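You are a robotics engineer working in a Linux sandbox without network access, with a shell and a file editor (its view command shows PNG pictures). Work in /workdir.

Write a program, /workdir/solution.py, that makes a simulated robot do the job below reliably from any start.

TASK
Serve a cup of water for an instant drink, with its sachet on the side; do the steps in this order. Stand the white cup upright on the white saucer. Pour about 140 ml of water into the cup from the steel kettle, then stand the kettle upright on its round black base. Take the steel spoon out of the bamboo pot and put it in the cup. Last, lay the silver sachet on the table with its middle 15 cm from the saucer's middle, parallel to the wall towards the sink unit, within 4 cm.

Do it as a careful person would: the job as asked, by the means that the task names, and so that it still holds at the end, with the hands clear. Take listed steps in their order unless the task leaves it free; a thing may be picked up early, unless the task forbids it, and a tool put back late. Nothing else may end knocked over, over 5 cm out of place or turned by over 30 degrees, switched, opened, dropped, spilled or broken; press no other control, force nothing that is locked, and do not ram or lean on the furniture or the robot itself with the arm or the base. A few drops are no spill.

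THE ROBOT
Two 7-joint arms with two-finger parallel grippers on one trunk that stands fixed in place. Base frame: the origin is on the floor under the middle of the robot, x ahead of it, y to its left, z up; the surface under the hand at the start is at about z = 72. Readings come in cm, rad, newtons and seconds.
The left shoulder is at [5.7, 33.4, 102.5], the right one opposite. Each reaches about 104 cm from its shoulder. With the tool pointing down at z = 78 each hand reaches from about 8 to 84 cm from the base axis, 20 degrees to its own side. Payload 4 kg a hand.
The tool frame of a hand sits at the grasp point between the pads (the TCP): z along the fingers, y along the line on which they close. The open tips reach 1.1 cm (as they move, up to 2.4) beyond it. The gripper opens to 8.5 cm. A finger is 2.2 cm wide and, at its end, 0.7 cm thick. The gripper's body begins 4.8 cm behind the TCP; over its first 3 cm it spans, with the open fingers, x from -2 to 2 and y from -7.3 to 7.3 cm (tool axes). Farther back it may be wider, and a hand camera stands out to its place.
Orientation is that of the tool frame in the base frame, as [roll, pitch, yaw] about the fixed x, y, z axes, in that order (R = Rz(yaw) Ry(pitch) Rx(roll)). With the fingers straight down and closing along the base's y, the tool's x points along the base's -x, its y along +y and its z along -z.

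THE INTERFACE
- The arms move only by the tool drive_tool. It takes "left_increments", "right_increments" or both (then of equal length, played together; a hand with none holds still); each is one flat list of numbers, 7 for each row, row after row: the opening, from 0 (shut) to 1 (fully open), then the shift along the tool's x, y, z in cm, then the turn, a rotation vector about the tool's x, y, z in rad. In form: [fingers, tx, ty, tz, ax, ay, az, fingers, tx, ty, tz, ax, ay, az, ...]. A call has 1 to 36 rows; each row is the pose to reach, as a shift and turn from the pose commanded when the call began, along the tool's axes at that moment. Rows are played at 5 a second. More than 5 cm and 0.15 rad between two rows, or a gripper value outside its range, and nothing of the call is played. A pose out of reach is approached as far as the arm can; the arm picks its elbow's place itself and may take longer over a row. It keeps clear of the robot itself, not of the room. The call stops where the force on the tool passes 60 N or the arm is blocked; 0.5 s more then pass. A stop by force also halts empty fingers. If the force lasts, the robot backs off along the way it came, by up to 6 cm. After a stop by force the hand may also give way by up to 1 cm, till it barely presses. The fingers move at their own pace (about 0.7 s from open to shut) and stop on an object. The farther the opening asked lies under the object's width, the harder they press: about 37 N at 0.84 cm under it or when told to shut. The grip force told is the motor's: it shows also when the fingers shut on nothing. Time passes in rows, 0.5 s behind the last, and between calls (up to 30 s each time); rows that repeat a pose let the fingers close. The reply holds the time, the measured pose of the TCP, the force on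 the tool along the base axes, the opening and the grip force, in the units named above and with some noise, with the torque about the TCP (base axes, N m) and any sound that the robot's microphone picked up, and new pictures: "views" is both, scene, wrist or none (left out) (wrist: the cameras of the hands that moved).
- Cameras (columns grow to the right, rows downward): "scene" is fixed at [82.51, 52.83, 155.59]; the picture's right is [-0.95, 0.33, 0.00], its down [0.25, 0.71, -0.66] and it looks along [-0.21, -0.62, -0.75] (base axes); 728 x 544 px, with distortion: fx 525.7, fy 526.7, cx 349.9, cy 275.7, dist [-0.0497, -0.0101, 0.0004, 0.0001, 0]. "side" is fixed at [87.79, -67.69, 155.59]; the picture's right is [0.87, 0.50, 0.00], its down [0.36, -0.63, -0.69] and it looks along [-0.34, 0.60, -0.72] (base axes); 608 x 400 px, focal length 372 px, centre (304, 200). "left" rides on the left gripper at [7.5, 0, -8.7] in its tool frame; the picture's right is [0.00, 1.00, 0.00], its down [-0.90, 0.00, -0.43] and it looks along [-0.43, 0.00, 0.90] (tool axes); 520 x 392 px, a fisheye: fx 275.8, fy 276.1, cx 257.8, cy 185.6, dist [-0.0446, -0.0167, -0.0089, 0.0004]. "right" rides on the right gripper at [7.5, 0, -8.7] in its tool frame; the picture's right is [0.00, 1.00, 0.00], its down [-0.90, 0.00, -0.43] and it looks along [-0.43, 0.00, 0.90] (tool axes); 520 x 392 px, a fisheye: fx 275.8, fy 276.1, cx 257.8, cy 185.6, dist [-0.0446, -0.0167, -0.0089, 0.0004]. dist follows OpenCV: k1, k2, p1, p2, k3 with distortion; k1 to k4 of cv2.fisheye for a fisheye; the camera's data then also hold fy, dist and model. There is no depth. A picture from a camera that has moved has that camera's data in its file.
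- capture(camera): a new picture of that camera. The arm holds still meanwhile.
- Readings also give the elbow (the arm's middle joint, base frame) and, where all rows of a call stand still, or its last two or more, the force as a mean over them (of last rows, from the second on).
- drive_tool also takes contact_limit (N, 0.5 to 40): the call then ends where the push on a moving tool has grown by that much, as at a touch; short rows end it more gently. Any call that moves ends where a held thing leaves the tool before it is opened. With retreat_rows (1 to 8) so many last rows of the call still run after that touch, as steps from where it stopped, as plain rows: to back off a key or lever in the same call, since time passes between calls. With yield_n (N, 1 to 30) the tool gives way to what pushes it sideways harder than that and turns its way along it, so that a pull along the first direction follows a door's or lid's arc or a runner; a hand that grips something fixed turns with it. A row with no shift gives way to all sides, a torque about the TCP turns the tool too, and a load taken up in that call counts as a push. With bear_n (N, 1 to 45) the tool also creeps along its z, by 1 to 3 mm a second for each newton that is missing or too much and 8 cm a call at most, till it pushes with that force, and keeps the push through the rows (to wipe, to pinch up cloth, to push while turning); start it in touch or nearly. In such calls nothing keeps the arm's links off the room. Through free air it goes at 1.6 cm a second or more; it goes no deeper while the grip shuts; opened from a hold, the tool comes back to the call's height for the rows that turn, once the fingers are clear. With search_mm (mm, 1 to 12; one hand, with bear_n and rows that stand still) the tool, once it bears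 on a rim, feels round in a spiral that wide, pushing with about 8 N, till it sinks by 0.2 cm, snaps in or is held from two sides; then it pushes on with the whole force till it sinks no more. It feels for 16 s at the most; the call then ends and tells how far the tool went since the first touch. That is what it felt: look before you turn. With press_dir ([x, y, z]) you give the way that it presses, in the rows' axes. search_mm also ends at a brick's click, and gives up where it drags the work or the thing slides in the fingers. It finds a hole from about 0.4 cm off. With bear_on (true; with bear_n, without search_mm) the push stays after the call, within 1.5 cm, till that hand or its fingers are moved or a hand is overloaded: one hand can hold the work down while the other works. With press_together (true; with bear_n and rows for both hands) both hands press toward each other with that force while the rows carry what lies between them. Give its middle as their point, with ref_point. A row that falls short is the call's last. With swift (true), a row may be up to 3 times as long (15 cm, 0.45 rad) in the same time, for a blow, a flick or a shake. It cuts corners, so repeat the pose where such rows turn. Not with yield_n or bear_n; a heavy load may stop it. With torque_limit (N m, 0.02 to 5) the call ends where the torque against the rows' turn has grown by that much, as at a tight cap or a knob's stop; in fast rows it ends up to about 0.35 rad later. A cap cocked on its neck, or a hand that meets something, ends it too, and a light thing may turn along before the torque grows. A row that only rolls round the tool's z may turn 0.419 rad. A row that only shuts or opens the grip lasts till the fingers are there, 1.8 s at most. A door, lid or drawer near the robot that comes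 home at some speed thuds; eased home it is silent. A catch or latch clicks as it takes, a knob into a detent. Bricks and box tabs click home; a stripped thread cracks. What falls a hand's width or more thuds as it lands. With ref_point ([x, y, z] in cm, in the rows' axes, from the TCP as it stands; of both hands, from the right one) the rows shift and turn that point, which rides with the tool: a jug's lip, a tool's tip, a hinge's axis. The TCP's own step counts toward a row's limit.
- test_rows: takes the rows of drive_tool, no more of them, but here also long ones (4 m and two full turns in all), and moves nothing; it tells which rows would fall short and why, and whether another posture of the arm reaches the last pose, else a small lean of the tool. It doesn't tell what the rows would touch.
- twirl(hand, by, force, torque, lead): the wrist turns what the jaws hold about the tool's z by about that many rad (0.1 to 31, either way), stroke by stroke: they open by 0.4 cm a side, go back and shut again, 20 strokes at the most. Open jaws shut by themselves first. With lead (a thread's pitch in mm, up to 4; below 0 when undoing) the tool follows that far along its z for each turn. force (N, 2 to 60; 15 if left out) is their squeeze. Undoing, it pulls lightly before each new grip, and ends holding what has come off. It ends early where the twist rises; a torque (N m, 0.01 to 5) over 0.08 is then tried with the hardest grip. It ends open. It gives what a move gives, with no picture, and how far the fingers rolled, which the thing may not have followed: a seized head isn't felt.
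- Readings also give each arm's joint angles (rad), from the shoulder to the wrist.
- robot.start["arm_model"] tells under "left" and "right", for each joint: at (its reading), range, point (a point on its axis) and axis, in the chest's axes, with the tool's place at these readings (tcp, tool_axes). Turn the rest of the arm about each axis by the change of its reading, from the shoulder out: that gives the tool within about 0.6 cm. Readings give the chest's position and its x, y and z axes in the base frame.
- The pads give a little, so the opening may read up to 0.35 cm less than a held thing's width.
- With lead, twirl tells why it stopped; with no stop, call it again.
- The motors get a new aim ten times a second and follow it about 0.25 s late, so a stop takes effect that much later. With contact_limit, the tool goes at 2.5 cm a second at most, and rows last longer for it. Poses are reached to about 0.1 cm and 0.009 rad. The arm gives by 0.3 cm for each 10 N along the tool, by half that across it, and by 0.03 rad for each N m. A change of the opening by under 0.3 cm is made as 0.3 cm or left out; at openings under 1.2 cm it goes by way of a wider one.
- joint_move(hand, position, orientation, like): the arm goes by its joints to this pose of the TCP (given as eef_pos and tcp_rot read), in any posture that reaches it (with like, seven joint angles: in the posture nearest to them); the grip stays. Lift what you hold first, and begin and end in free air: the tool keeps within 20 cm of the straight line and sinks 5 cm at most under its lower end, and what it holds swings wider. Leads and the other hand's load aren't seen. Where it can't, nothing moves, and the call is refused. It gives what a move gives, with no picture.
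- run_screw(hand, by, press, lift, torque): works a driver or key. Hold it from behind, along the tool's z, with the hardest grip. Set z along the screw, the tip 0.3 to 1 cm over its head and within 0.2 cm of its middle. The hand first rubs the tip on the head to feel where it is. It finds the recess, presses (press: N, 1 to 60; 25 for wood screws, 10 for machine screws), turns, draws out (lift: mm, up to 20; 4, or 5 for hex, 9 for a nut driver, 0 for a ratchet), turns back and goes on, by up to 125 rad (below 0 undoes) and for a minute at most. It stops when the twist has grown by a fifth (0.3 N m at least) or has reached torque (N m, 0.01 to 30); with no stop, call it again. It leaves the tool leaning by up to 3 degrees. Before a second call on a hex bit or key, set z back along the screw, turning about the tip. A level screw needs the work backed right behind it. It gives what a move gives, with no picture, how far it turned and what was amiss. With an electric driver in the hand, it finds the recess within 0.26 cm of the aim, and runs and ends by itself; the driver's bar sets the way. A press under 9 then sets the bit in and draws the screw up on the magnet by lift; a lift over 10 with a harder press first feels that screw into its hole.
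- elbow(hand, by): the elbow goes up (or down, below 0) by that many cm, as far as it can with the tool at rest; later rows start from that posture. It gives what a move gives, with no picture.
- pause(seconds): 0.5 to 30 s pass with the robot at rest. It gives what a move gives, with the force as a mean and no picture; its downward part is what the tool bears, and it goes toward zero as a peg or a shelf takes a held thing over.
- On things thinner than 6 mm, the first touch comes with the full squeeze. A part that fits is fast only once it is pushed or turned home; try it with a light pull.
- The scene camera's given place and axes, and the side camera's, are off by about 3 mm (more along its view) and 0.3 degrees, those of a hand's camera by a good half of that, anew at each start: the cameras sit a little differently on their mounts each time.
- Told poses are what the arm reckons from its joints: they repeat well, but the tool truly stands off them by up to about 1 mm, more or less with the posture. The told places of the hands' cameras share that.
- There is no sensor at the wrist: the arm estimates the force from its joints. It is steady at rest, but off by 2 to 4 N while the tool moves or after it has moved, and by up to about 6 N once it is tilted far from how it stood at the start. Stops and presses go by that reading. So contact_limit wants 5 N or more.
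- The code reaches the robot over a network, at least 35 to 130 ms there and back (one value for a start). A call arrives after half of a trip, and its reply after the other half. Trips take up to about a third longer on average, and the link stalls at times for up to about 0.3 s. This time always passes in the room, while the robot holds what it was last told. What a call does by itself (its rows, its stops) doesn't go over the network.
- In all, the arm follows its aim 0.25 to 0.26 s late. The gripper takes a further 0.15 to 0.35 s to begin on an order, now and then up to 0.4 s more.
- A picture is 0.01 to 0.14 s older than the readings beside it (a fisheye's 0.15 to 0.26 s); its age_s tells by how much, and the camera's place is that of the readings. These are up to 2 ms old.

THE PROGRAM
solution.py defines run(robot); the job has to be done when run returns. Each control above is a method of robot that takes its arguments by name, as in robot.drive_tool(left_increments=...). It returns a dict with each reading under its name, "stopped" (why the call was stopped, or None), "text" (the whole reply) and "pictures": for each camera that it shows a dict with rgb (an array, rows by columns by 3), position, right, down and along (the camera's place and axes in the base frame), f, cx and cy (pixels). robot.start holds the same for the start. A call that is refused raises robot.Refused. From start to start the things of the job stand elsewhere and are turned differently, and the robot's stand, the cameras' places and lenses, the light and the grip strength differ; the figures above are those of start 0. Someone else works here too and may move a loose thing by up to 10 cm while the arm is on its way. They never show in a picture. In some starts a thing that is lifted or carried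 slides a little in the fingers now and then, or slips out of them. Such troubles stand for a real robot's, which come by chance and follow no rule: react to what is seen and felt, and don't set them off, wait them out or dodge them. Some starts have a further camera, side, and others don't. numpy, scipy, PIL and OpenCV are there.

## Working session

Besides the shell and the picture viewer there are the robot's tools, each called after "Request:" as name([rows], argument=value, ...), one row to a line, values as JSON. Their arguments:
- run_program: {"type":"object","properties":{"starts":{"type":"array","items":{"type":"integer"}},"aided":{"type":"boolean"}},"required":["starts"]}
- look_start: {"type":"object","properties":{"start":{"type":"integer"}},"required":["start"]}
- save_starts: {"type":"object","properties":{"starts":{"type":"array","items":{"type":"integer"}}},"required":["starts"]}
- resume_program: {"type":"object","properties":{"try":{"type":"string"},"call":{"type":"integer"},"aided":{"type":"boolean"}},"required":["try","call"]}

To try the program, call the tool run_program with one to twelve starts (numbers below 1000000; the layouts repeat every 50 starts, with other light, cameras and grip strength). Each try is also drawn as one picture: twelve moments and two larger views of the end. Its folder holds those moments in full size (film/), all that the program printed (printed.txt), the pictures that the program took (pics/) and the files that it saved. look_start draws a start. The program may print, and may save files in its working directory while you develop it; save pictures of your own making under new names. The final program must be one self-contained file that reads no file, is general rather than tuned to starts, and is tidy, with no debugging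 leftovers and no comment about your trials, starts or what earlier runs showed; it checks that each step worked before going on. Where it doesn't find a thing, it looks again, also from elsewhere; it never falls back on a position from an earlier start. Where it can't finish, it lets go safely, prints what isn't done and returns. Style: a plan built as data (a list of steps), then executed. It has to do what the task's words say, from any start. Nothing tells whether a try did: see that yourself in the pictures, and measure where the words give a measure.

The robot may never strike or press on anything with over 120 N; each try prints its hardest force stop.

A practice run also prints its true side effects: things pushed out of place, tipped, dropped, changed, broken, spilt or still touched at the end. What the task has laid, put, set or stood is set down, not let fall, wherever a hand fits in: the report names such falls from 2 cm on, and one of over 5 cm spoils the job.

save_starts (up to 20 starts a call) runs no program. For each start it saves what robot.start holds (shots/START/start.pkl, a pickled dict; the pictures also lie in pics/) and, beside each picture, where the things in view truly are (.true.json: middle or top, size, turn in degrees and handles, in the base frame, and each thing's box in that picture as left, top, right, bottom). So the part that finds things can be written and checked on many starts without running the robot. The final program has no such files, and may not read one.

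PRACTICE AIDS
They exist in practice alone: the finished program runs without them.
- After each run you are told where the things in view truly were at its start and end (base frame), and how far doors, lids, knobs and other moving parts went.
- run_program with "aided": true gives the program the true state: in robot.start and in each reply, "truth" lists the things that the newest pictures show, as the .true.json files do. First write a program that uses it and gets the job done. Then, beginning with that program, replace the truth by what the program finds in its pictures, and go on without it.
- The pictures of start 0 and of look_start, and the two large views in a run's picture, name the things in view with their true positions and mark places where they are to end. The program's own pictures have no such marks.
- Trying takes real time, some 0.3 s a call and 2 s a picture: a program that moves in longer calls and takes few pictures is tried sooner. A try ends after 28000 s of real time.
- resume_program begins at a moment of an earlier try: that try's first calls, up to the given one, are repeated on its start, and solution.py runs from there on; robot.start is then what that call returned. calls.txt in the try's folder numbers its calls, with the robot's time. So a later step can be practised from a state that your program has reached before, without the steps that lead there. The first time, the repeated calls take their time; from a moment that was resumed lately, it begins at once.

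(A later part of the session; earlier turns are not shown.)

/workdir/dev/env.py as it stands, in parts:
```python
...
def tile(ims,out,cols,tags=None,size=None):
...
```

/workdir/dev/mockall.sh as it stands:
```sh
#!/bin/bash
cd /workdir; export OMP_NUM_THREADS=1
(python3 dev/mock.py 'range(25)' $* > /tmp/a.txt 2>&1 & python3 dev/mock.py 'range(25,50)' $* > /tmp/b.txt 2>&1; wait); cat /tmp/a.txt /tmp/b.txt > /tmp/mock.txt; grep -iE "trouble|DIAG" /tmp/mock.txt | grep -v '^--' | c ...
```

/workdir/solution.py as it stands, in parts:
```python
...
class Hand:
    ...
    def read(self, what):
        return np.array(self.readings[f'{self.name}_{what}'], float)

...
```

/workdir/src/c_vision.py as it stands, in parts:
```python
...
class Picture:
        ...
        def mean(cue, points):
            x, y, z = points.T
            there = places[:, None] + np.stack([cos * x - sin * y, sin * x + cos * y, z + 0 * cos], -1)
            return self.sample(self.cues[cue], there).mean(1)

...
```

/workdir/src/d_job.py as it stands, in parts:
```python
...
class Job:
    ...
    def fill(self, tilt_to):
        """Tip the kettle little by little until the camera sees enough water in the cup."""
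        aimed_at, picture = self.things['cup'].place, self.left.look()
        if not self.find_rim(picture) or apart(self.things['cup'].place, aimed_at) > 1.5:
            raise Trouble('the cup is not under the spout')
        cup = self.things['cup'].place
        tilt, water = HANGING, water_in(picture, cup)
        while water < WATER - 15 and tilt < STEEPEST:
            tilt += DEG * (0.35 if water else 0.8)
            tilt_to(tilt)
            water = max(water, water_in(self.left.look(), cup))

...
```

Request:
run_program(starts=[0,75,107,68], aided=true)

```text
start 0: the program ran to its end; ended at 253 s after 179 calls; force stops 0; side effects: cup tipped; spilled 133 ml or g; cup is still touched; something was spilt; picture: runs/043_start0/film.png
truly, at the start (base frame, cm): cup middle [64.8, 25.8, 75.0], turned 114.0 degrees; saucer middle [48.3, 7.2, 72.9], turned -90.0 degrees; electric kettle middle [49.8, -36.2, 82.9], turned -114.0 degrees; kettle base top [95.8, -25.8, 73.6], turned 162.0 degrees; spoon middle [78.7, 21.1, 79.9], turned 142.0 degrees; drink sachet middle [80.5, 3.9, 72.5], turned -63.0 degrees; pale worktable top top [77.7, -9.0, 72.0], turned -90.0 degrees; kettle lid middle [51.2, -33.0, 92.6], turned to -0.0 degrees (shut 0.0, open 78.0); kettle switch middle [46.8, -42.7, 93.7], turned to 0.0 degrees (shut 0.0, open 14.0)
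truly, at the end (base frame, cm): cup middle [57.5, 10.7, 94.3], turned 101.0 degrees; saucer middle [48.5, 7.2, 72.9], turned -90.0 degrees; electric kettle middle [46.8, -31.4, 82.9], turned 165.0 degrees; kettle base top [95.8, -25.8, 73.6], turned 162.0 degrees; spoon middle [78.7, 21.1, 79.9], turned 141.0 degrees; drink sachet middle [80.5, 3.9, 72.5], turned -63.0 degrees; pale worktable top top [77.7, -9.0, 72.0], turned -90.0 degrees; kettle lid middle [50.2, -32.3, 92.6], turned to -0.0 degrees (shut 0.0, open 78.0); kettle switch middle [39.9, -29.6, 93.7], turned to 0.0 degrees (shut 0.0, open 14.0); bamboo pot middle [80.0, 20.0, 77.0], turned -90.0 degrees; tear strip middle [84.1, 5.8, 72.5], turned -63.0 degrees
truly, parts that move: kettle lid turns from 0 (shut) to 78 (open) degrees: -0 at the start, -0 to -0 on the way, -0 at the end; kettle switch turns from 0 (shut) to 14 (open) degrees: 0 at the start, 0 to 0 on the way, 0 at the end
  see#12 saucer off 0.3 sc 0.38 err 0.2 0
  pinch r-0 t-0.4 y-0 sp [ 0.3 -0.2 -0.2] g2.6/36
  water from 73.0 deg: 21 42 52 67 87 99 111 126
F-16   filled True ['133']

start 75: the program ran to its end; ended at 241 s after 182 calls; force stops 0; side effects: cup tipped; spilled 135 ml or g; cup is still touched; something was spilt; picture: runs/043_start75/film.png
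truly, at the start (base frame, cm): cup middle [42.5, 37.9, 75.0], turned -165.0 degrees; saucer middle [44.9, 9.5, 72.9], turned -90.0 degrees; electric kettle middle [56.9, -24.5, 82.9], turned -14.0 degrees; kettle base top [91.5, -12.2, 73.6], turned 121.0 degrees; spoon middle [73.7, 26.1, 79.9], turned 141.0 degrees; drink sachet middle [84.5, 27.1, 72.5], turned 18.0 degrees; pale worktable top top [72.7, -4.0, 72.0], turned -90.0 degrees; kettle lid middle [53.5, -23.6, 92.6], turned to -0.0 degrees (shut 0.0, open 78.0); kettle switch middle [63.8, -26.2, 93.7], turned to 0.0 degrees (shut 0.0, open 14.0); bamboo pot middle [75.0, 25.0, 77.0], turned -90.0 degrees
truly, at the end (base frame, cm): cup middle [52.1, 16.3, 93.5], turned 84.0 degrees; saucer middle [44.9, 9.5, 72.9], turned -90.0 degrees; electric kettle middle [47.8, -25.7, 82.9], turned -164.0 degrees; kettle base top [91.5, -12.2, 73.6], turned 121.0 degrees; spoon middle [73.7, 26.1, 79.9], turned 141.0 degrees; drink sachet middle [84.5, 27.1, 72.5], turned 18.0 degrees; pale worktable top top [72.7, -4.0, 72.0], turned -90.0 degrees; kettle switch middle [40.9, -27.6, 93.7], turned to 0.0 degrees (shut 0.0, open 14.0); kettle lid middle [51.2, -24.8, 92.6], turned to -0.0 degrees (shut 0.0, open 78.0); bamboo pot middle [75.0, 25.0, 77.0], turned -90.0 degrees; kitchen scale tare button middle [68.4, -70.5, 73.9], slid to -0.0 (shut 0.0, open 0.2)
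truly, parts that move: kettle lid turns from 0 (shut) to 78 (open) degrees: -0 at the start, -0 to -0 on the way, -0 at the end; kettle switch turns from 0 (shut) to 14 (open) degrees: 0 at the start, 0 to 0 on the way, 0 at the end; kitchen scale tare button slides from 0 (shut) to 2 (open) mm: -0 at the start, -0 to -0 on the way, -0 at the end
  see#12 saucer off 0.1 sc 0.45 err 0.2 0
  pinch r-0 t-0.5 y0 sp [-0.1  0.2 -0.2] g2.6/24
  water from 73.8 deg: 21 40 52 60 71 85 96 106 113 126
F-11   filled True ['133']

start 107: the program ran to its end; ended at 304 s after 189 calls; force stops 0; side effects: cup tipped; spilled 139 ml or g; cup is still touched; something was spilt; picture: runs/043_start107/film.png
truly, at the start (base frame, cm): cup middle [34.4, 21.8, 75.0], turned 70.0 degrees; saucer middle [31.3, 0.6, 72.9], turned -90.0 degrees; electric kettle middle [40.5, -26.8, 82.9], turned 44.0 degrees; kettle base top [77.0, -28.7, 73.6], turned -156.0 degrees; spoon middle [58.7, 16.1, 79.9], turned 142.0 degrees; drink sachet middle [89.0, -9.5, 72.5], turned -140.0 degrees; pale worktable top top [57.7, -14.0, 72.0], turned -90.0 degrees; kettle switch middle [45.6, -21.8, 93.7], turned to 0.0 degrees (shut 0.0, open 14.0); kettle lid middle [38.0, -29.3, 92.6], turned to -0.0 degrees (shut 0.0, open 78.0); bamboo pot middle [60.0, 15.0, 77.0], turned -90.0 degrees
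truly, at the end (base frame, cm): cup middle [27.7, -8.9, 93.3], turned -117.0 degrees; saucer middle [31.3, 0.6, 72.9], turned -90.0 degrees; electric kettle middle [32.2, -31.5, 82.9], turned -160.0 degrees; kettle base top [77.0, -28.7, 73.6], turned -156.0 degrees; spoon middle [58.7, 16.1, 79.9], turned 142.0 degrees; drink sachet middle [60.3, 0.0, 72.5], turned -95.0 degrees; pale worktable top top [57.7, -14.0, 72.0], turned -90.0 degrees; kettle lid middle [35.5, -30.3, 92.6], turned to -0.0 degrees (shut 0.0, open 78.0); kettle switch middle [25.5, -33.9, 93.7], turned to 0.0 degrees (shut 0.0, open 14.0); bamboo pot middle [60.0, 15.0, 77.0], turned -90.0 degrees; mug middle [73.0, -52.0, 76.7], turned -150.0 degrees; tear strip middle [64.4, -0.4, 72.5], turned -95.0 degrees; kitchen scale middle [62.0, -75.0, 72.9], turned -90.0 degrees
truly, parts that move: kettle switch turns from 0 (shut) to 14 (open) degrees: 0 at the start, 0 to 0 on the way, 0 at the end; kettle lid turns from 0 (shut) to 78 (open) degrees: -0 at the start, -0 to -0 on the way, -0 at the end; kitchen scale tare button slides from 0 (shut) to 2 (open) mm: -0 at the start, -0 to -0 on the way, -0 at the end
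  see#13 saucer off 0.1 sc 0.50 err 0.1 0
  pinch r2 t-0.8 y3 sp [-1.3  0.9 -0.1] g2.6/25
  water from 69.8 deg: 21 42 62 71 82 99 104 116 126
F-9   filled True ['131']

start 68: the program ran to its end; ended at 246 s after 168 calls; force stops 0; side effects: cup tipped; spilled 129 ml or g; cup is still touched; something was spilt; picture: runs/043_start68/film.png
truly, at the start (base frame, cm): cup middle [64.4, 42.5, 75.0], turned 178.0 degrees; saucer middle [54.9, 2.5, 72.9], turned -90.0 degrees; electric kettle middle [53.2, -35.5, 82.9], turned -158.0 degrees; kettle base top [95.3, -18.3, 73.6], turned 65.0 degrees; spoon middle [68.7, 21.1, 79.9], turned 142.0 degrees; drink sachet middle [68.7, -10.3, 72.5], turned 15.0 degrees; pale worktable top top [67.7, -9.0, 72.0], turned -90.0 degrees; kettle lid middle [56.4, -34.2, 92.6], turned to -0.0 degrees (shut 0.0, open 78.0); kettle switch middle [46.6, -38.2, 93.7], turned to 0.0 degrees (shut 0.0, open 14.0); tear strip middle [67.6, -6.4, 72.5], turned 15.0 degrees; bamboo pot middle [70.0, 20.0, 77.0], turned -90.0 degrees
truly, at the end (base frame, cm): cup middle [63.4, 6.7, 93.6], turned 63.0 degrees; saucer middle [54.9, 2.5, 72.9], turned -90.0 degrees; electric kettle middle [53.1, -34.7, 82.9], turned -171.0 degrees; kettle base top [95.3, -18.3, 73.6], turned 65.0 degrees; spoon middle [68.7, 21.1, 79.9], turned 142.0 degrees; drink sachet middle [68.7, -10.3, 72.5], turned 15.0 degrees; pale worktable top top [67.7, -9.0, 72.0], turned -90.0 degrees; kettle switch middle [46.1, -35.7, 93.7], turned to 0.0 degrees (shut 0.0, open 14.0); kettle lid middle [56.6, -34.2, 92.6], turned to -0.0 degrees (shut 0.0, open 78.0); tear strip middle [67.6, -6.4, 72.5], turned 15.0 degrees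; bamboo pot middle [70.0, 20.0, 77.0], turned -90.0 degrees; kitchen scale tare button middle [63.4, -75.5, 73.9], slid to -0.0 (shut 0.0, open 0.2)
truly, parts that move: kettle lid turns from 0 (shut) to 78 (open) degrees: -0 at the start, -0 to -0 on the way, -0 at the end; kettle switch turns from 0 (shut) to 14 (open) degrees: 0 at the start, 0 to 0 on the way, 0 at the end; kitchen scale tare button slides from 0 (shut) to 2 (open) mm: -0 at the start, -0 to -0 on the way, -0 at the end
  see#12 saucer off 0.4 sc 0.51 err 0.4 0
  pinch r4 t-0.6 y3 sp [-0.3  1.3 -0.4] g2.6/21
  water from 69.8 deg: 42 58 67 78 89 101 113 131
F-14   filled True ['136']
```

```bash
cd /workdir && export OMP_NUM_THREADS=1 && sed -i 's/while water < WATER - 15 and/while water < WATER - 12 and/' src/d_job.py && cat src/[a-d]*.py > solution.py && N=40 timeout 570 dev/mockall.sh $(cat dev/steps) 2>&1 | tail -12
```

```text
bad []
bad []
mean sim 377.94 max 450
```

```bash
cd /workdir && cat src/[a-d]*.py > solution.py && python3 -c "import ast;ast.parse(open('solution.py').read())" && cp solution.py /tmp/final_a.py
```

```text
(no output)
```

Request:
run_program(starts=[311,312,313,314,315,316,317,318,319,320,321,322])

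```text
start 311: the program ran to its end; ended at 495 s after 313 calls; force stops 0; side effects: none; picture: runs/044_start311/film.png
truly, at the start (base frame, cm): cup middle [38.9, 2.4, 75.0], turned 112.0 degrees; saucer middle [55.9, -1.8, 72.9], turned -90.0 degrees; electric kettle middle [51.0, -25.9, 82.9], turned 159.0 degrees; kettle base top [87.7, -37.9, 74.1], turned 56.0 degrees; spoon middle [68.7, 16.1, 79.9], turned 142.0 degrees; drink sachet middle [68.1, -4.7, 72.5], turned 149.0 degrees; pale worktable top top [67.8, -14.0, 72.0], turned -90.0 degrees; kettle switch middle [44.3, -23.4, 93.7], turned to 0.0 degrees (shut 0.0, open 14.0); kettle lid middle [54.2, -27.2, 92.6], turned to -0.0 degrees (shut 0.0, open 78.0); bamboo pot middle [70.0, 15.0, 77.0], turned -90.0 degrees
truly, at the end (base frame, cm): cup middle [55.5, -0.7, 75.5], turned 109.0 degrees; saucer middle [55.9, -1.8, 72.9], turned -90.0 degrees; electric kettle middle [84.6, -37.4, 85.4], turned 143.0 degrees; kettle base top [87.6, -38.1, 73.9], turned 55.0 degrees; spoon middle [53.0, -4.4, 79.1], turned 37.0 degrees; drink sachet middle [56.4, -16.5, 72.5], turned 150.0 degrees; pale worktable top top [67.8, -14.0, 72.0], turned -90.0 degrees; kettle switch middle [78.6, -34.3, 96.4], turned to -0.0 degrees (shut 0.0, open 14.0); tear strip middle [54.3, -20.1, 72.5], turned 150.0 degrees
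truly, parts that move: kettle switch turns from 0 (shut) to 14 (open) degrees: 0 at the start, 0 to 0 on the way, -0 at the end; kettle lid turns from 0 (shut) to 78 (open) degrees: -0 at the start, -0 to -0 on the way, -0 at the end
Trouble while trying to stand the kettle on its base: the right arm finds no clear way.
Trouble while trying to put the spoon in the cup: left hand: stopped in row 19 (left hand): the held thing left the tool; the commanded pose is now the measured one.
The cup is served.

start 312: the program ran to its end; ended at 461 s after 269 calls; force stops 0; side effects: none; picture: runs/044_start312/film.png
truly, at the start (base frame, cm): cup middle [46.6, 18.1, 75.0], turned -75.0 degrees; saucer middle [51.7, -1.5, 72.9], turned -90.0 degrees; electric kettle middle [44.8, -24.2, 82.9], turned 173.0 degrees; kettle base top [98.1, -20.2, 73.6], turned -119.0 degrees; spoon middle [73.7, 16.1, 79.9], turned 142.0 degrees; drink sachet middle [80.3, -13.8, 72.5], turned -149.0 degrees; pale worktable top top [72.7, -14.0, 72.0], turned -90.0 degrees; kettle switch middle [37.7, -23.4, 93.7], turned to 0.0 degrees (shut 0.0, open 14.0); kettle lid middle [48.2, -24.6, 92.6], turned to -0.0 degrees (shut 0.0, open 78.0)
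truly, at the end (base frame, cm): cup middle [52.2, -2.8, 75.5], turned -75.0 degrees; saucer middle [51.7, -1.5, 72.9], turned -90.0 degrees; electric kettle middle [95.8, -17.6, 84.5], turned 129.0 degrees; kettle base top [98.1, -20.2, 73.6], turned -119.0 degrees; spoon middle [54.0, 2.2, 78.1], turned -123.0 degrees; drink sachet middle [51.9, -16.1, 72.5], turned 166.0 degrees; pale worktable top top [72.7, -14.0, 72.0], turned -90.0 degrees; tear strip middle [50.9, -20.1, 72.5], turned 166.0 degrees
truly, parts that move: kettle switch turns from 0 (shut) to 14 (open) degrees: 0 at the start, 0 to 0 on the way, 0 at the end; kettle lid turns from 0 (shut) to 78 (open) degrees: -0 at the start, -0 to -0 on the way, -0 at the end; kitchen scale tare button slides from 0 (shut) to 2 (open) mm: -0 at the start, -0 to -0 on the way, -0 at the end
The cup is served.

start 313: the program ran to its end; ended at 478 s after 280 calls; force stops 0; side effects: none; picture: runs/044_start313/film.png
truly, at the start (base frame, cm): cup middle [37.7, 28.5, 75.0], turned 95.0 degrees; saucer middle [58.9, -3.8, 72.9], turned -90.0 degrees; electric kettle middle [48.3, -27.4, 82.9], turned -170.0 degrees; kettle base top [79.6, -36.3, 73.6], turned -61.0 degrees; spoon middle [63.7, 11.1, 79.9], turned 142.0 degrees; drink sachet middle [82.0, -8.3, 72.5], turned 160.0 degrees; pale worktable top top [62.7, -19.0, 72.0], turned -90.0 degrees; kettle lid middle [51.7, -26.8, 92.6], turned to -0.0 degrees (shut 0.0, open 78.0); kettle switch middle [41.2, -28.6, 93.7], turned to 0.0 degrees (shut 0.0, open 14.0); bamboo pot middle [65.0, 10.0, 77.0], turned -90.0 degrees
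truly, at the end (base frame, cm): cup middle [59.0, -2.5, 75.5], turned 98.0 degrees; saucer middle [58.9, -3.8, 72.9], turned -90.0 degrees; electric kettle middle [76.5, -34.8, 84.5], turned 149.0 degrees; kettle base top [79.6, -36.3, 73.6], turned -61.0 degrees; spoon middle [61.9, -0.5, 78.1], turned -132.0 degrees; drink sachet middle [59.2, -18.1, 72.5], turned 160.0 degrees; pale worktable top top [62.7, -19.0, 72.0], turned -90.0 degrees; kettle switch middle [70.4, -31.1, 95.4], turned to 0.0 degrees (shut 0.0, open 14.0); kettle lid middle [79.5, -36.6, 94.2], turned to -0.0 degrees (shut 0.0, open 78.0); tear strip middle [57.7, -22.0, 72.5], turned 160.0 degrees
truly, parts that move: kettle lid turns from 0 (shut) to 78 (open) degrees: -0 at the start, -0 to -0 on the way, -0 at the end; kettle switch turns from 0 (shut) to 14 (open) degrees: 0 at the start, 0 to 0 on the way, 0 at the end
Trouble while trying to stand the cup on the saucer: the cup seems to have moved.
The cup is served.

start 314: the program ran to its end; ended at 451 s after 296 calls; force stops 0; side effects: none; picture: runs/044_start314/film.png
truly, at the start (base frame, cm): cup middle [41.8, 24.2, 75.0], turned 30.0 degrees; saucer middle [47.9, 3.4, 72.9], turned -90.0 degrees; electric kettle middle [45.2, -24.0, 82.9], turned 101.0 degrees; kettle base top [93.8, -31.9, 73.6], turned 36.0 degrees; spoon middle [73.7, 21.1, 79.9], turned 142.0 degrees; drink sachet middle [97.7, 9.3, 72.5], turned -97.0 degrees; pale worktable top top [72.7, -9.0, 72.0], turned -90.0 degrees; kettle switch middle [43.7, -17.0, 93.7], turned to 0.0 degrees (shut 0.0, open 14.0); kettle lid middle [45.8, -27.5, 92.6], turned to -0.0 degrees (shut 0.0, open 78.0); bamboo pot middle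 [75.0, 20.0, 77.0], turned -90.0 degrees
truly, at the end (base frame, cm): cup middle [48.9, 4.1, 75.5], turned 32.0 degrees; saucer middle [47.9, 3.4, 72.9], turned -90.0 degrees; electric kettle middle [91.0, -29.6, 84.5], turned 137.0 degrees; kettle base top [93.7, -32.0, 73.6], turned 36.0 degrees; spoon middle [48.7, 7.6, 78.1], turned -102.0 degrees; drink sachet middle [47.8, -11.8, 72.5], turned -52.0 degrees; pale worktable top top [72.7, -9.0, 72.0], turned -90.0 degrees
truly, parts that move: kettle switch turns from 0 (shut) to 14 (open) degrees: 0 at the start, 0 to 0 on the way, 0 at the end; kettle lid turns from 0 (shut) to 78 (open) degrees: -0 at the start, -0 to -0 on the way, -0 at the end
Trouble while trying to put the spoon in the cup: left hand: stopped in row 27 (left hand): the held thing left the tool; the commanded pose is now the measured one.
The cup is served.

start 315: the program ran to its end; ended at 442 s after 286 calls; force stops 0; side effects: none; picture: runs/044_start315/film.png
truly, at the start (base frame, cm): cup middle [38.1, 29.0, 75.0], turned -128.0 degrees; saucer middle [51.3, 11.0, 72.9], turned -90.0 degrees; electric kettle middle [45.1, -16.3, 82.9], turned 9.0 degrees; kettle base top [88.8, -31.9, 73.6], turned 47.0 degrees; spoon middle [68.7, 21.1, 79.9], turned 142.0 degrees; drink sachet middle [84.9, 12.9, 72.5], turned 16.0 degrees; pale worktable top top [67.7, -9.0, 72.0], turned -90.0 degrees; kettle switch middle [52.2, -15.1, 93.7], turned to 0.0 degrees (shut 0.0, open 14.0); kettle lid middle [41.7, -16.8, 92.6], turned to -0.0 degrees (shut 0.0, open 78.0)
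truly, at the end (base frame, cm): cup middle [50.4, 9.8, 75.5], turned -126.0 degrees; saucer middle [51.3, 11.0, 72.9], turned -90.0 degrees; electric kettle middle [85.9, -30.3, 84.5], turned 148.0 degrees; kettle base top [88.9, -31.9, 73.6], turned 47.0 degrees; spoon middle [55.5, 11.9, 78.2], turned -171.0 degrees; drink sachet middle [51.6, -4.7, 72.5], turned 14.0 degrees; pale worktable top top [67.7, -9.0, 72.0], turned -90.0 degrees; kettle switch middle [79.8, -26.6, 95.3], turned to 0.0 degrees (shut 0.0, open 14.0); kitchen scale tare button middle [63.4, -75.5, 73.9], slid to -0.0 (shut 0.0, open 0.2)
truly, parts that move: kettle switch turns from 0 (shut) to 14 (open) degrees: 0 at the start, 0 to 0 on the way, 0 at the end; kettle lid turns from 0 (shut) to 78 (open) degrees: -0 at the start, -0 to -0 on the way, -0 at the end; kitchen scale tare button slides from 0 (shut) to 2 (open) mm: -0 at the start, -0 to -0 on the way, -0 at the end
The cup is served.

start 316: the program ran to its end; ended at 640 s after 395 calls; force stops 0; side effects: none; picture: runs/044_start316/film.png
truly, at the start (base frame, cm): cup middle [44.3, 14.6, 75.0], turned 82.0 degrees; saucer middle [65.3, -3.0, 72.9], turned -90.0 degrees; electric kettle middle [46.6, -33.9, 82.9], turned -15.0 degrees; kettle base top [100.1, -12.7, 73.6], turned -18.0 degrees; spoon middle [73.7, 21.1, 79.9], turned 142.0 degrees; drink sachet middle [81.9, -3.3, 72.5], turned -108.0 degrees; pale worktable top top [72.7, -9.0, 72.0], turned -90.0 degrees; kettle lid middle [43.3, -33.0, 92.6], turned to -0.0 degrees (shut 0.0, open 78.0); kettle switch middle [53.5, -35.8, 93.7], turned to 0.0 degrees (shut 0.0, open 14.0)
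truly, at the end (base frame, cm): cup middle [65.6, -1.8, 75.5], turned 81.0 degrees; saucer middle [65.3, -3.0, 72.9], turned -90.0 degrees; electric kettle middle [98.0, -10.9, 84.5], turned 140.0 degrees; kettle base top [100.7, -12.9, 73.6], turned -23.0 degrees; spoon middle [69.5, 18.2, 72.7], turned 91.0 degrees; drink sachet middle [65.8, -18.9, 72.5], turned 27.0 degrees; pale worktable top top [72.7, -9.0, 72.0], turned -90.0 degrees
truly, parts that move: kettle lid turns from 0 (shut) to 78 (open) degrees: -0 at the start, -0 to -0 on the way, -0 at the end; kettle switch turns from 0 (shut) to 14 (open) degrees: 0 at the start, 0 to 0 on the way, 0 at the end
Trouble while trying to put the spoon in the cup: left hand: stopped in row 7 (left hand): the held thing left the tool; the commanded pose is now the measured one.
Trouble while trying to put the spoon in the cup: left hand: stopped in row 4 (left hand): the held thing left the tool; the commanded pose is now the measured one.
Trouble while trying to put the spoon in the cup: left hand: stopped in row 7 (left hand): the held thing left the tool; the commanded pose is now the measured one.
The cup is served.

start 317: the program ran to its end; ended at 484 s after 278 calls; force stops 0; side effects: none; picture: runs/044_start317/film.png
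truly, at the start (base frame, cm): cup middle [42.5, 12.6, 75.0], turned 39.0 degrees; saucer middle [64.3, 3.2, 72.9], turned -90.0 degrees; electric kettle middle [60.7, -40.2, 82.9], turned -100.0 degrees; kettle base top [89.3, -18.4, 73.6], turned -74.0 degrees; spoon middle [73.7, 21.1, 79.9], turned 142.0 degrees; drink sachet middle [85.8, 4.0, 72.5], turned 122.0 degrees; pale worktable top top [72.7, -9.0, 72.0], turned -90.0 degrees; kettle lid middle [61.2, -36.8, 92.6], turned to -0.0 degrees (shut 0.0, open 78.0); kettle switch middle [59.5, -47.3, 93.7], turned to 0.0 degrees (shut 0.0, open 14.0)
truly, at the end (base frame, cm): cup middle [65.6, 4.1, 75.5], turned 41.0 degrees; saucer middle [64.3, 3.2, 72.9], turned -90.0 degrees; electric kettle middle [86.6, -17.0, 84.5], turned 158.0 degrees; kettle base top [89.3, -18.4, 73.6], turned -74.0 degrees; spoon middle [68.9, 2.8, 78.1], turned 174.0 degrees; drink sachet middle [64.8, -12.2, 72.5], turned 32.0 degrees; pale worktable top top [72.7, -9.0, 72.0], turned -90.0 degrees
truly, parts that move: kettle lid turns from 0 (shut) to 78 (open) degrees: -0 at the start, -0 to -0 on the way, -0 at the end; kettle switch turns from 0 (shut) to 14 (open) degrees: 0 at the start, 0 to 0 on the way, 0 at the end; kitchen scale tare button slides from 0 (shut) to 2 (open) mm: -0 at the start, -0 to -0 on the way, -0 at the end
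The cup is served.

start 318: the program ran to its end; ended at 452 s after 266 calls; force stops 0; side effects: none; picture: runs/044_start318/film.png
truly, at the start (base frame, cm): cup middle [64.4, 42.6, 75.0], turned 178.0 degrees; saucer middle [54.9, 2.5, 72.9], turned -90.0 degrees; electric kettle middle [53.2, -35.5, 82.9], turned -158.0 degrees; kettle base top [95.3, -18.3, 73.6], turned 65.0 degrees; spoon middle [68.7, 21.1, 79.9], turned 142.0 degrees; drink sachet middle [68.7, -10.3, 72.5], turned 15.0 degrees; pale worktable top top [67.7, -9.0, 72.0], turned -90.0 degrees; kettle lid middle [56.4, -34.2, 92.6], turned to -0.0 degrees (shut 0.0, open 78.0); kettle switch middle [46.6, -38.2, 93.7], turned to 0.0 degrees (shut 0.0, open 14.0); tear strip middle [67.6, -6.4, 72.5], turned 15.0 degrees
truly, at the end (base frame, cm): cup middle [53.8, 2.4, 75.5], turned 179.0 degrees; saucer middle [54.9, 2.5, 72.9], turned -90.0 degrees; electric kettle middle [94.2, -15.8, 84.8], turned 124.0 degrees; kettle base top [95.9, -19.2, 73.6], turned 69.0 degrees; spoon middle [58.7, 5.3, 78.3], turned -140.0 degrees; drink sachet middle [55.5, -13.2, 72.5], turned 15.0 degrees; pale worktable top top [67.7, -9.0, 72.0], turned -90.0 degrees; kitchen scale tare button middle [63.4, -75.5, 73.9], slid to -0.0 (shut 0.0, open 0.2)
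truly, parts that move: kettle lid turns from 0 (shut) to 78 (open) degrees: -0 at the start, -0 to -0 on the way, -0 at the end; kettle switch turns from 0 (shut) to 14 (open) degrees: 0 at the start, 0 to 0 on the way, 0 at the end; kitchen scale tare button slides from 0 (shut) to 2 (open) mm: -0 at the start, -0 to -0 on the way, -0 at the end
The cup is served.

start 319: the program ran to its end; ended at 449 s after 270 calls; force stops 0; side effects: none; picture: runs/044_start319/film.png
truly, at the start (base frame, cm): cup middle [63.2, 36.0, 75.0], turned -9.0 degrees; saucer middle [57.6, 16.9, 72.9], turned -90.0 degrees; electric kettle middle [57.7, -35.1, 82.9], turned -169.0 degrees; kettle base top [91.1, -29.9, 73.6], turned -138.0 degrees; spoon middle [73.7, 16.1, 79.9], turned 142.0 degrees; drink sachet middle [96.4, -10.6, 72.5], turned -142.0 degrees; pale worktable top top [72.7, -14.0, 72.0], turned -90.0 degrees; kettle switch middle [50.7, -36.5, 93.7], turned to 0.0 degrees (shut 0.0, open 14.0); kettle lid middle [61.1, -34.4, 92.6], turned to -0.0 degrees (shut 0.0, open 78.0)
truly, at the end (base frame, cm): cup middle [58.9, 16.6, 75.5], turned -9.0 degrees; saucer middle [57.6, 16.9, 72.9], turned -90.0 degrees; electric kettle middle [88.1, -28.3, 84.5], turned 147.0 degrees; kettle base top [91.1, -29.9, 73.6], turned -138.0 degrees; spoon middle [61.1, 19.3, 78.1], turned -145.0 degrees; drink sachet middle [57.2, 1.4, 72.5], turned -52.0 degrees; pale worktable top top [72.7, -14.0, 72.0], turned -90.0 degrees
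truly, parts that move: kettle switch turns from 0 (shut) to 14 (open) degrees: 0 at the start, 0 to 0 on the way, 0 at the end; kettle lid turns from 0 (shut) to 78 (open) degrees: -0 at the start, -0 to -0 on the way, -0 at the end; kitchen scale tare button slides from 0 (shut) to 2 (open) mm: -0 at the start, -0 to -0 on the way, -0 at the end
The cup is served.

start 320: the program ran to its end; ended at 525 s after 318 calls; force stops 0; side effects: none; picture: runs/044_start320/film.png
truly, at the start (base frame, cm): cup middle [50.7, 42.4, 75.0], turned -83.0 degrees; saucer middle [47.0, 13.8, 72.9], turned -90.0 degrees; electric kettle middle [68.5, -16.6, 82.9], turned -93.0 degrees; kettle base top [98.8, -31.9, 73.6], turned 28.0 degrees; spoon middle [78.7, 21.1, 79.9], turned 142.0 degrees; drink sachet middle [98.5, -1.1, 72.5], turned -130.0 degrees; pale worktable top top [77.7, -9.0, 72.0], turned -90.0 degrees; kettle lid middle [68.7, -13.1, 92.6], turned to -0.0 degrees (shut 0.0, open 78.0); kettle switch middle [68.2, -23.7, 93.7], turned to 0.0 degrees (shut 0.0, open 14.0)
truly, at the end (base frame, cm): cup middle [47.6, 12.2, 75.5], turned -79.0 degrees; saucer middle [47.0, 13.8, 72.9], turned -90.0 degrees; electric kettle middle [96.5, -29.3, 84.5], turned 128.0 degrees; kettle base top [98.8, -31.9, 73.6], turned 28.0 degrees; spoon middle [49.9, 16.9, 78.1], turned -124.0 degrees; drink sachet middle [47.2, -1.0, 72.5], turned -85.0 degrees; pale worktable top top [77.7, -9.0, 72.0], turned -90.0 degrees
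truly, parts that move: kettle lid turns from 0 (shut) to 78 (open) degrees: -0 at the start, -0 to -0 on the way, -0 at the end; kettle switch turns from 0 (shut) to 14 (open) degrees: 0 at the start, 0 to 0 on the way, 0 at the end
Trouble while trying to stand the cup on the saucer: the left fingers closed to 0.0 cm.
The cup is served.

start 321: the program ran to its end; ended at 511 s after 305 calls; force stops 0; side effects: none; picture: runs/044_start321/film.png
truly, at the start (base frame, cm): cup middle [65.2, 43.7, 75.0], turned 134.0 degrees; saucer middle [54.2, 18.4, 72.9], turned -90.0 degrees; electric kettle middle [49.9, -32.2, 82.9], turned 132.0 degrees; kettle base top [97.4, -15.7, 73.6], turned 52.0 degrees; spoon middle [73.7, 26.1, 79.9], turned 142.0 degrees; drink sachet middle [92.6, 6.6, 72.5], turned 176.0 degrees; pale worktable top top [72.7, -4.0, 72.0], turned -90.0 degrees; kettle switch middle [45.1, -26.9, 93.7], turned to 0.0 degrees (shut 0.0, open 14.0); kettle lid middle [52.3, -34.8, 92.6], turned to -0.0 degrees (shut 0.0, open 78.0); bamboo pot middle [75.0, 25.0, 77.0], turned -90.0 degrees
truly, at the end (base frame, cm): cup middle [53.5, 19.3, 75.5], turned 134.0 degrees; saucer middle [54.2, 18.4, 72.9], turned -90.0 degrees; electric kettle middle [95.6, -14.3, 85.0], turned 133.0 degrees; kettle base top [98.9, -16.4, 73.6], turned 49.0 degrees; spoon middle [58.2, 20.4, 78.2], turned -156.0 degrees; drink sachet middle [53.8, 3.7, 72.5], turned -140.0 degrees; pale worktable top top [72.7, -4.0, 72.0], turned -90.0 degrees; kitchen scale tare button middle [68.4, -70.5, 73.9], slid to -0.0 (shut 0.0, open 0.2)
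truly, parts that move: kettle switch turns from 0 (shut) to 14 (open) degrees: 0 at the start, 0 to 0 on the way, -0 at the end; kettle lid turns from 0 (shut) to 78 (open) degrees: -0 at the start, -0 to -0 on the way, -0 at the end; kitchen scale tare button slides from 0 (shut) to 2 (open) mm: -0 at the start, -0 to -0 on the way, -0 at the end
Trouble while trying to stand the cup on the saucer: the cup seems to have moved.
The cup is served.

start 322: the program ran to its end; ended at 523 s after 328 calls; force stops 0; side effects: none; picture: runs/044_start322/film.png
truly, at the start (base frame, cm): cup middle [33.7, 26.4, 75.0], turned 149.0 degrees; saucer middle [35.9, -0.5, 72.9], turned -90.0 degrees; electric kettle middle [37.3, -32.5, 82.9], turned -149.0 degrees; kettle base top [85.4, -21.1, 73.6], turned -172.0 degrees; spoon middle [58.7, 16.1, 79.9], turned 142.0 degrees; drink sachet middle [84.3, -4.2, 72.5], turned -162.0 degrees; pale worktable top top [57.7, -14.0, 72.0], turned -90.0 degrees; kettle lid middle [40.3, -30.7, 92.6], turned to -0.0 degrees (shut 0.0, open 78.0); kettle switch middle [31.2, -36.2, 93.7], turned to 0.0 degrees (shut 0.0, open 14.0); bamboo pot middle [60.0, 15.0, 77.0], turned -90.0 degrees
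truly, at the end (base frame, cm): cup middle [34.9, 0.3, 75.5], turned 148.0 degrees; saucer middle [35.9, -0.5, 72.9], turned -90.0 degrees; electric kettle middle [84.0, -18.2, 84.5], turned 117.0 degrees; kettle base top [85.4, -21.1, 73.6], turned -172.0 degrees; spoon middle [38.8, 2.8, 78.1], turned -134.0 degrees; drink sachet middle [36.3, -16.1, 72.5], turned 17.0 degrees; pale worktable top top [57.7, -14.0, 72.0], turned -90.0 degrees; mug middle [73.0, -52.0, 76.7], turned -150.0 degrees; kitchen scale middle [62.0, -75.0, 72.9], turned -90.0 degrees
truly, parts that move: kettle lid turns from 0 (shut) to 78 (open) degrees: -0 at the start, -0 to -0 on the way, -0 at the end; kettle switch turns from 0 (shut) to 14 (open) degrees: 0 at the start, 0 to 0 on the way, 0 at the end; kitchen scale tare button slides from 0 (shut) to 2 (open) mm: -0 at the start, -0 to -0 on the way, -0 at the end
Trouble while trying to put the spoon in the cup: the left fingers closed to 0.0 cm.
The cup is served.
```

```bash
cd /workdir; ls runs/044_start316/pics | tail -32 | tr '\n' ' '; cat dev/p.py; tail -150 runs/044_start316/calls.txt | cut -c1-90 | awk 'NR%1==0' | grep -n -i "capture" | tr '\n' ';' | cut -c1-2500
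```

```text
369_left.json 369_left.png 372_left.json 372_left.png 376_left.json 376_left.png 379_left.json 379_left.png 382_left.json 382_left.png 383_left.json 383_left.png 387_left.json 387_left.png 390_left.json 390_left.png 397_right.json 397_right.png 400_right.json 400_right.png 405_left.json 405_left.png 409_left.json 409_left.png 421_left.json 421_left.png 424_left.json 424_left.png 428_left.json 428_left.png 440_right.json 440_right.png """sheet of a run's own pictures: python3 dev/p.py cols RUN:012r,013l ..."""
exec(open('/workdir/dev/env.py').read())
ims=[];tags=[]
for a in sys.argv[2:]:
    run,names=a.split(':')
    for n in names.split(','):
        f=glob.glob(f'/workdir/runs/{run}/pics/{n[:-1]}_{n[-1]}*.png')[0]; ims.append(cv2.imread(f)[:,:,::-1]*1.25); tags.append(run[9:]+' '+n)
cols=int(sys.argv[1]); w=min(520,1560//cols); tile(ims,'/tmp/v.png',cols,tags,(w,w*392//520))
7:252 423.9 s capture;8:253 424.0 s capture;11:256 427.7 s capture;15:260 431.2 s capture;26:271 446.2 s capture;29:274 448.8 s capture;32:277 451.5 s capture;35:280 453.5 s capture;38:283 455.6 s capture;41:286 458.5 s capture;42:287 458.6 s capture;46:291 466.5 s capture;49:294 468.9 s capture;55:300 479.9 s capture;58:303 482.3 s capture;63:308 493.9 s capture;68:313 504.5 s capture;79:324 521.0 s capture;82:327 523.2 s capture;85:330 526.6 s capture;88:333 529.9 s capture;91:336 532.6 s capture;94:339 535.7 s capture;95:340 535.8 s capture;99:344 546.2 s capture;102:347 548.6 s capture;108:353 559.6 s capture;111:356 562.0 s capture;116:361 572.2 s capture;120:365 581.1 s capture;131:376 598.0 s capture;134:379 600.6 s capture;138:383 610.7 s capture;149:394 636.2 s capture;
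```

View /workdir/runs/044_start316/film.png

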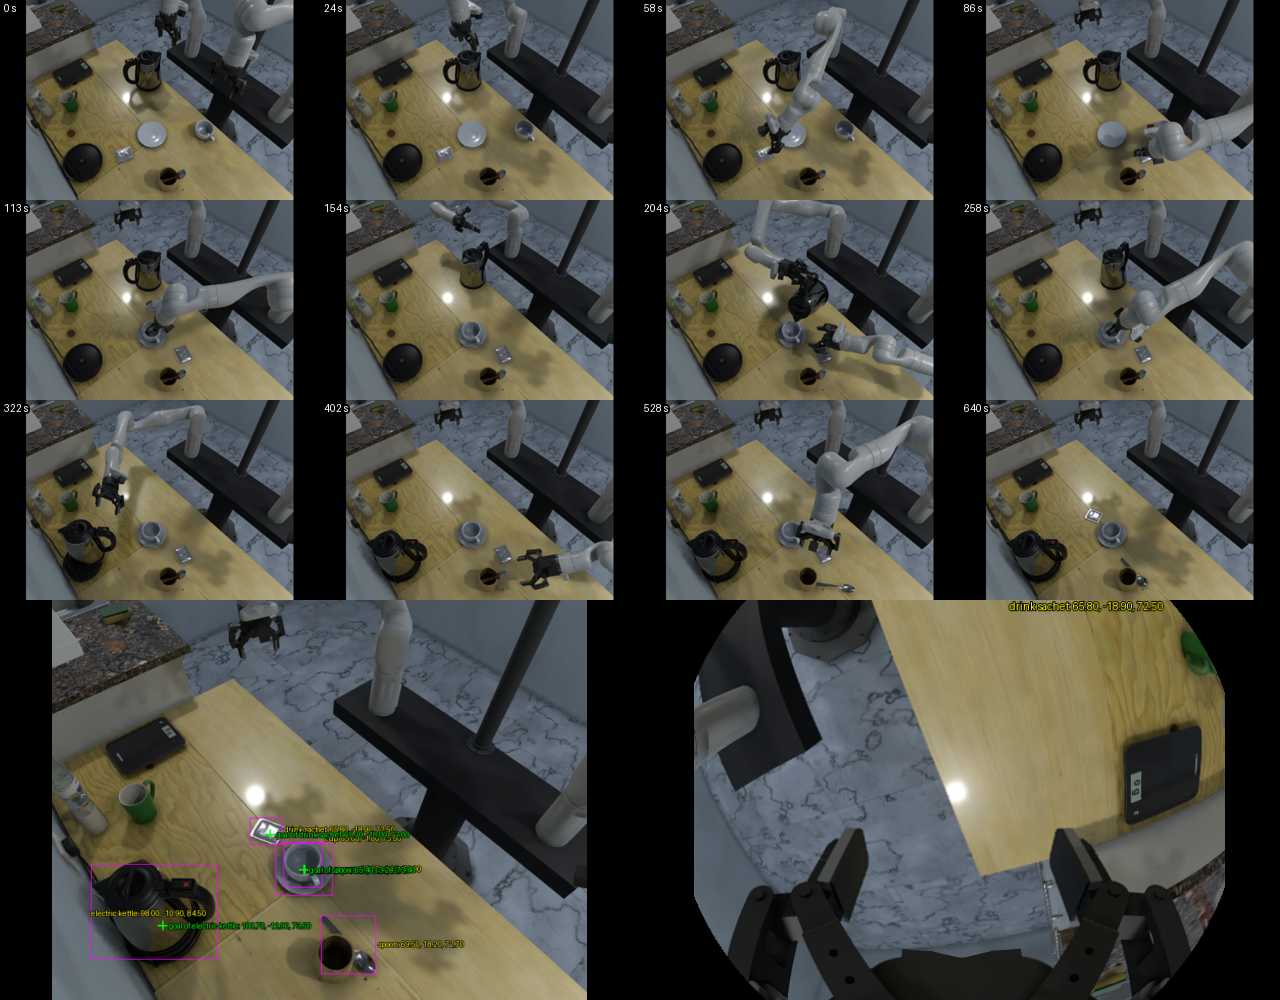

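```bash
cd /workdir && ls runs/044_start316/pics/*.png | sed 's/.*\///; s/.png//' | tail -44 | tr '\n' ' '; python3 dev/p.py 4 044_start316:390l,397r,400r,405l,409l,421l,424l,428l 2>&1 | tail -1; sed -n '345,384p' runs/044_start316/calls.txt | cut -c1-60 | tr '\n' ';'
```

```text
210_left 216_right 219_right 228_right 248_right 255_right 258_right 264_right 272_left 275_left 291_left 292_left 295_left 299_left 310_left 314_left 317_left 320_left 323_left 326_left 327_left 331_left 334_left 341_right 344_right 349_left 355_left 366_left 369_left 372_left 376_left 379_left 382_left 383_left 387_left 390_left 397_right 400_right 405_left 409_left 421_left 424_left 428_left 440_right 345 547.8 s drive_tool;346 548.6 s drive_tool;347 548.6 s capture;348 551.2 s joint_move;349 553.7 s joint_move;350 556.3 s joint_move;351 558.8 s joint_move;352 559.5 s drive_tool;353 559.6 s capture;354 561.2 s drive_tool;355 562.0 s drive_tool;356 562.0 s capture;357 566.3 s joint_move;358 568.7 s joint_move;359 571.4 s drive_tool;360 572.2 s drive_tool;361 572.2 s capture;362 579.4 s drive_tool;363 580.1 s drive_tool;364 581.1 s drive_tool;365 581.1 s capture;366 582.1 s drive_tool;367 583.0 s drive_tool;368 584.8 s drive_tool;369 585.9 s drive_tool;370 587.7 s drive_tool;371 588.9 s drive_tool;372 591.0 s drive_tool;373 591.8 s drive_tool;374 597.2 s drive_tool;375 598.0 s drive_tool;376 598.0 s capture;377 599.9 s drive_tool;378 600.6 s drive_tool;379 600.6 s capture;380 608.9 s drive_tool;381 609.7 s drive_tool;382 610.7 s drive_tool;383 610.7 s capture;384 611.7 s drive_tool;
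```

View /tmp/v.png

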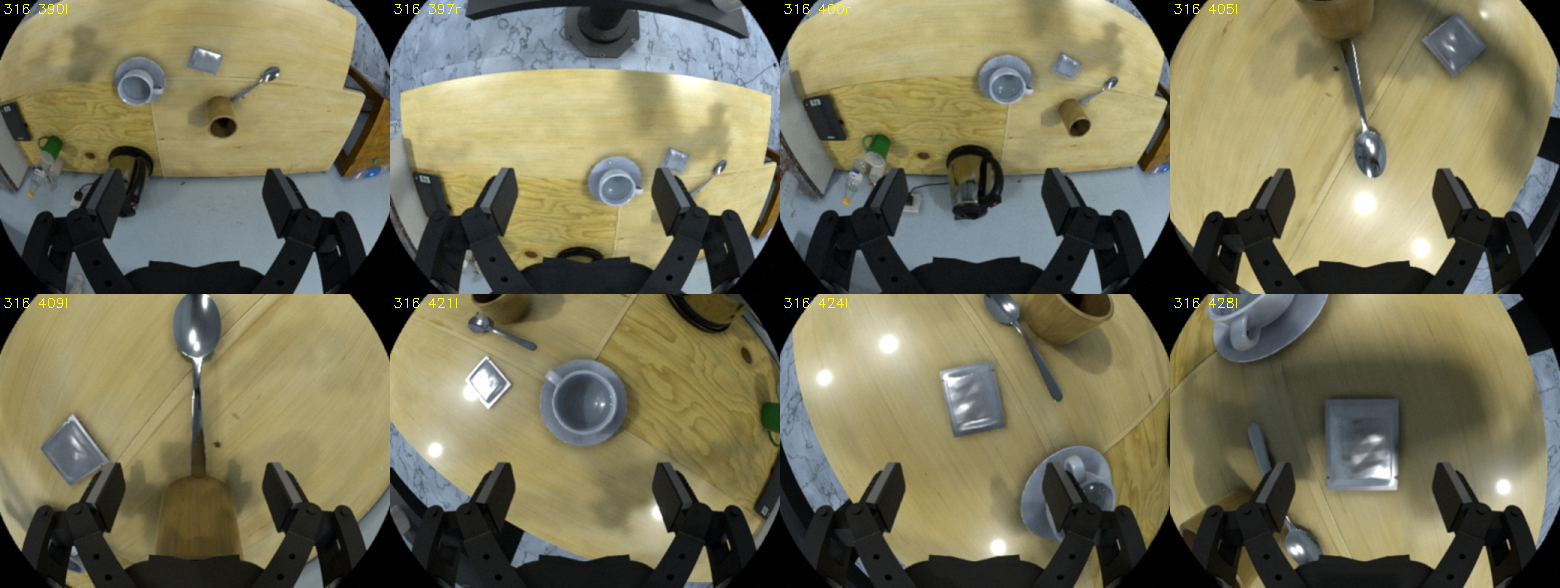

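```bash
cd /workdir && ls runs/044_start311/film | tr '\n' ' '; cat > dev/ends.py <<'E'
"""last picture of the cup in each try of a run: python3 dev/ends.py RUN"""
exec(open('/workdir/dev/env.py').read())
ims=[];tags=[]
for r in sorted(glob.glob(f'/workdir/runs/{sys.argv[1]}_start*')):
    f=sorted(glob.glob(r+'/film/*'))[-1]; im=cv2.imread(f)[:,:,::-1].astype(float)
    ims.append(im*min(2.2,105/im.mean())); tags.append(r.split('start')[1])
print(f,im.shape)
tile(ims,'/tmp/v.png',4,tags,(390,291))
E
python3 dev/ends.py 044
```

```text
00_0s.png 01_23s.png 02_50s.png 03_72s.png 04_97s.png 05_129s.png 06_158s.png 07_200s.png 08_251s.png 09_322s.png 10_401s.png 11_495s.png /workdir/runs/044_start322/film/11_523s.png (400, 640, 3)
```

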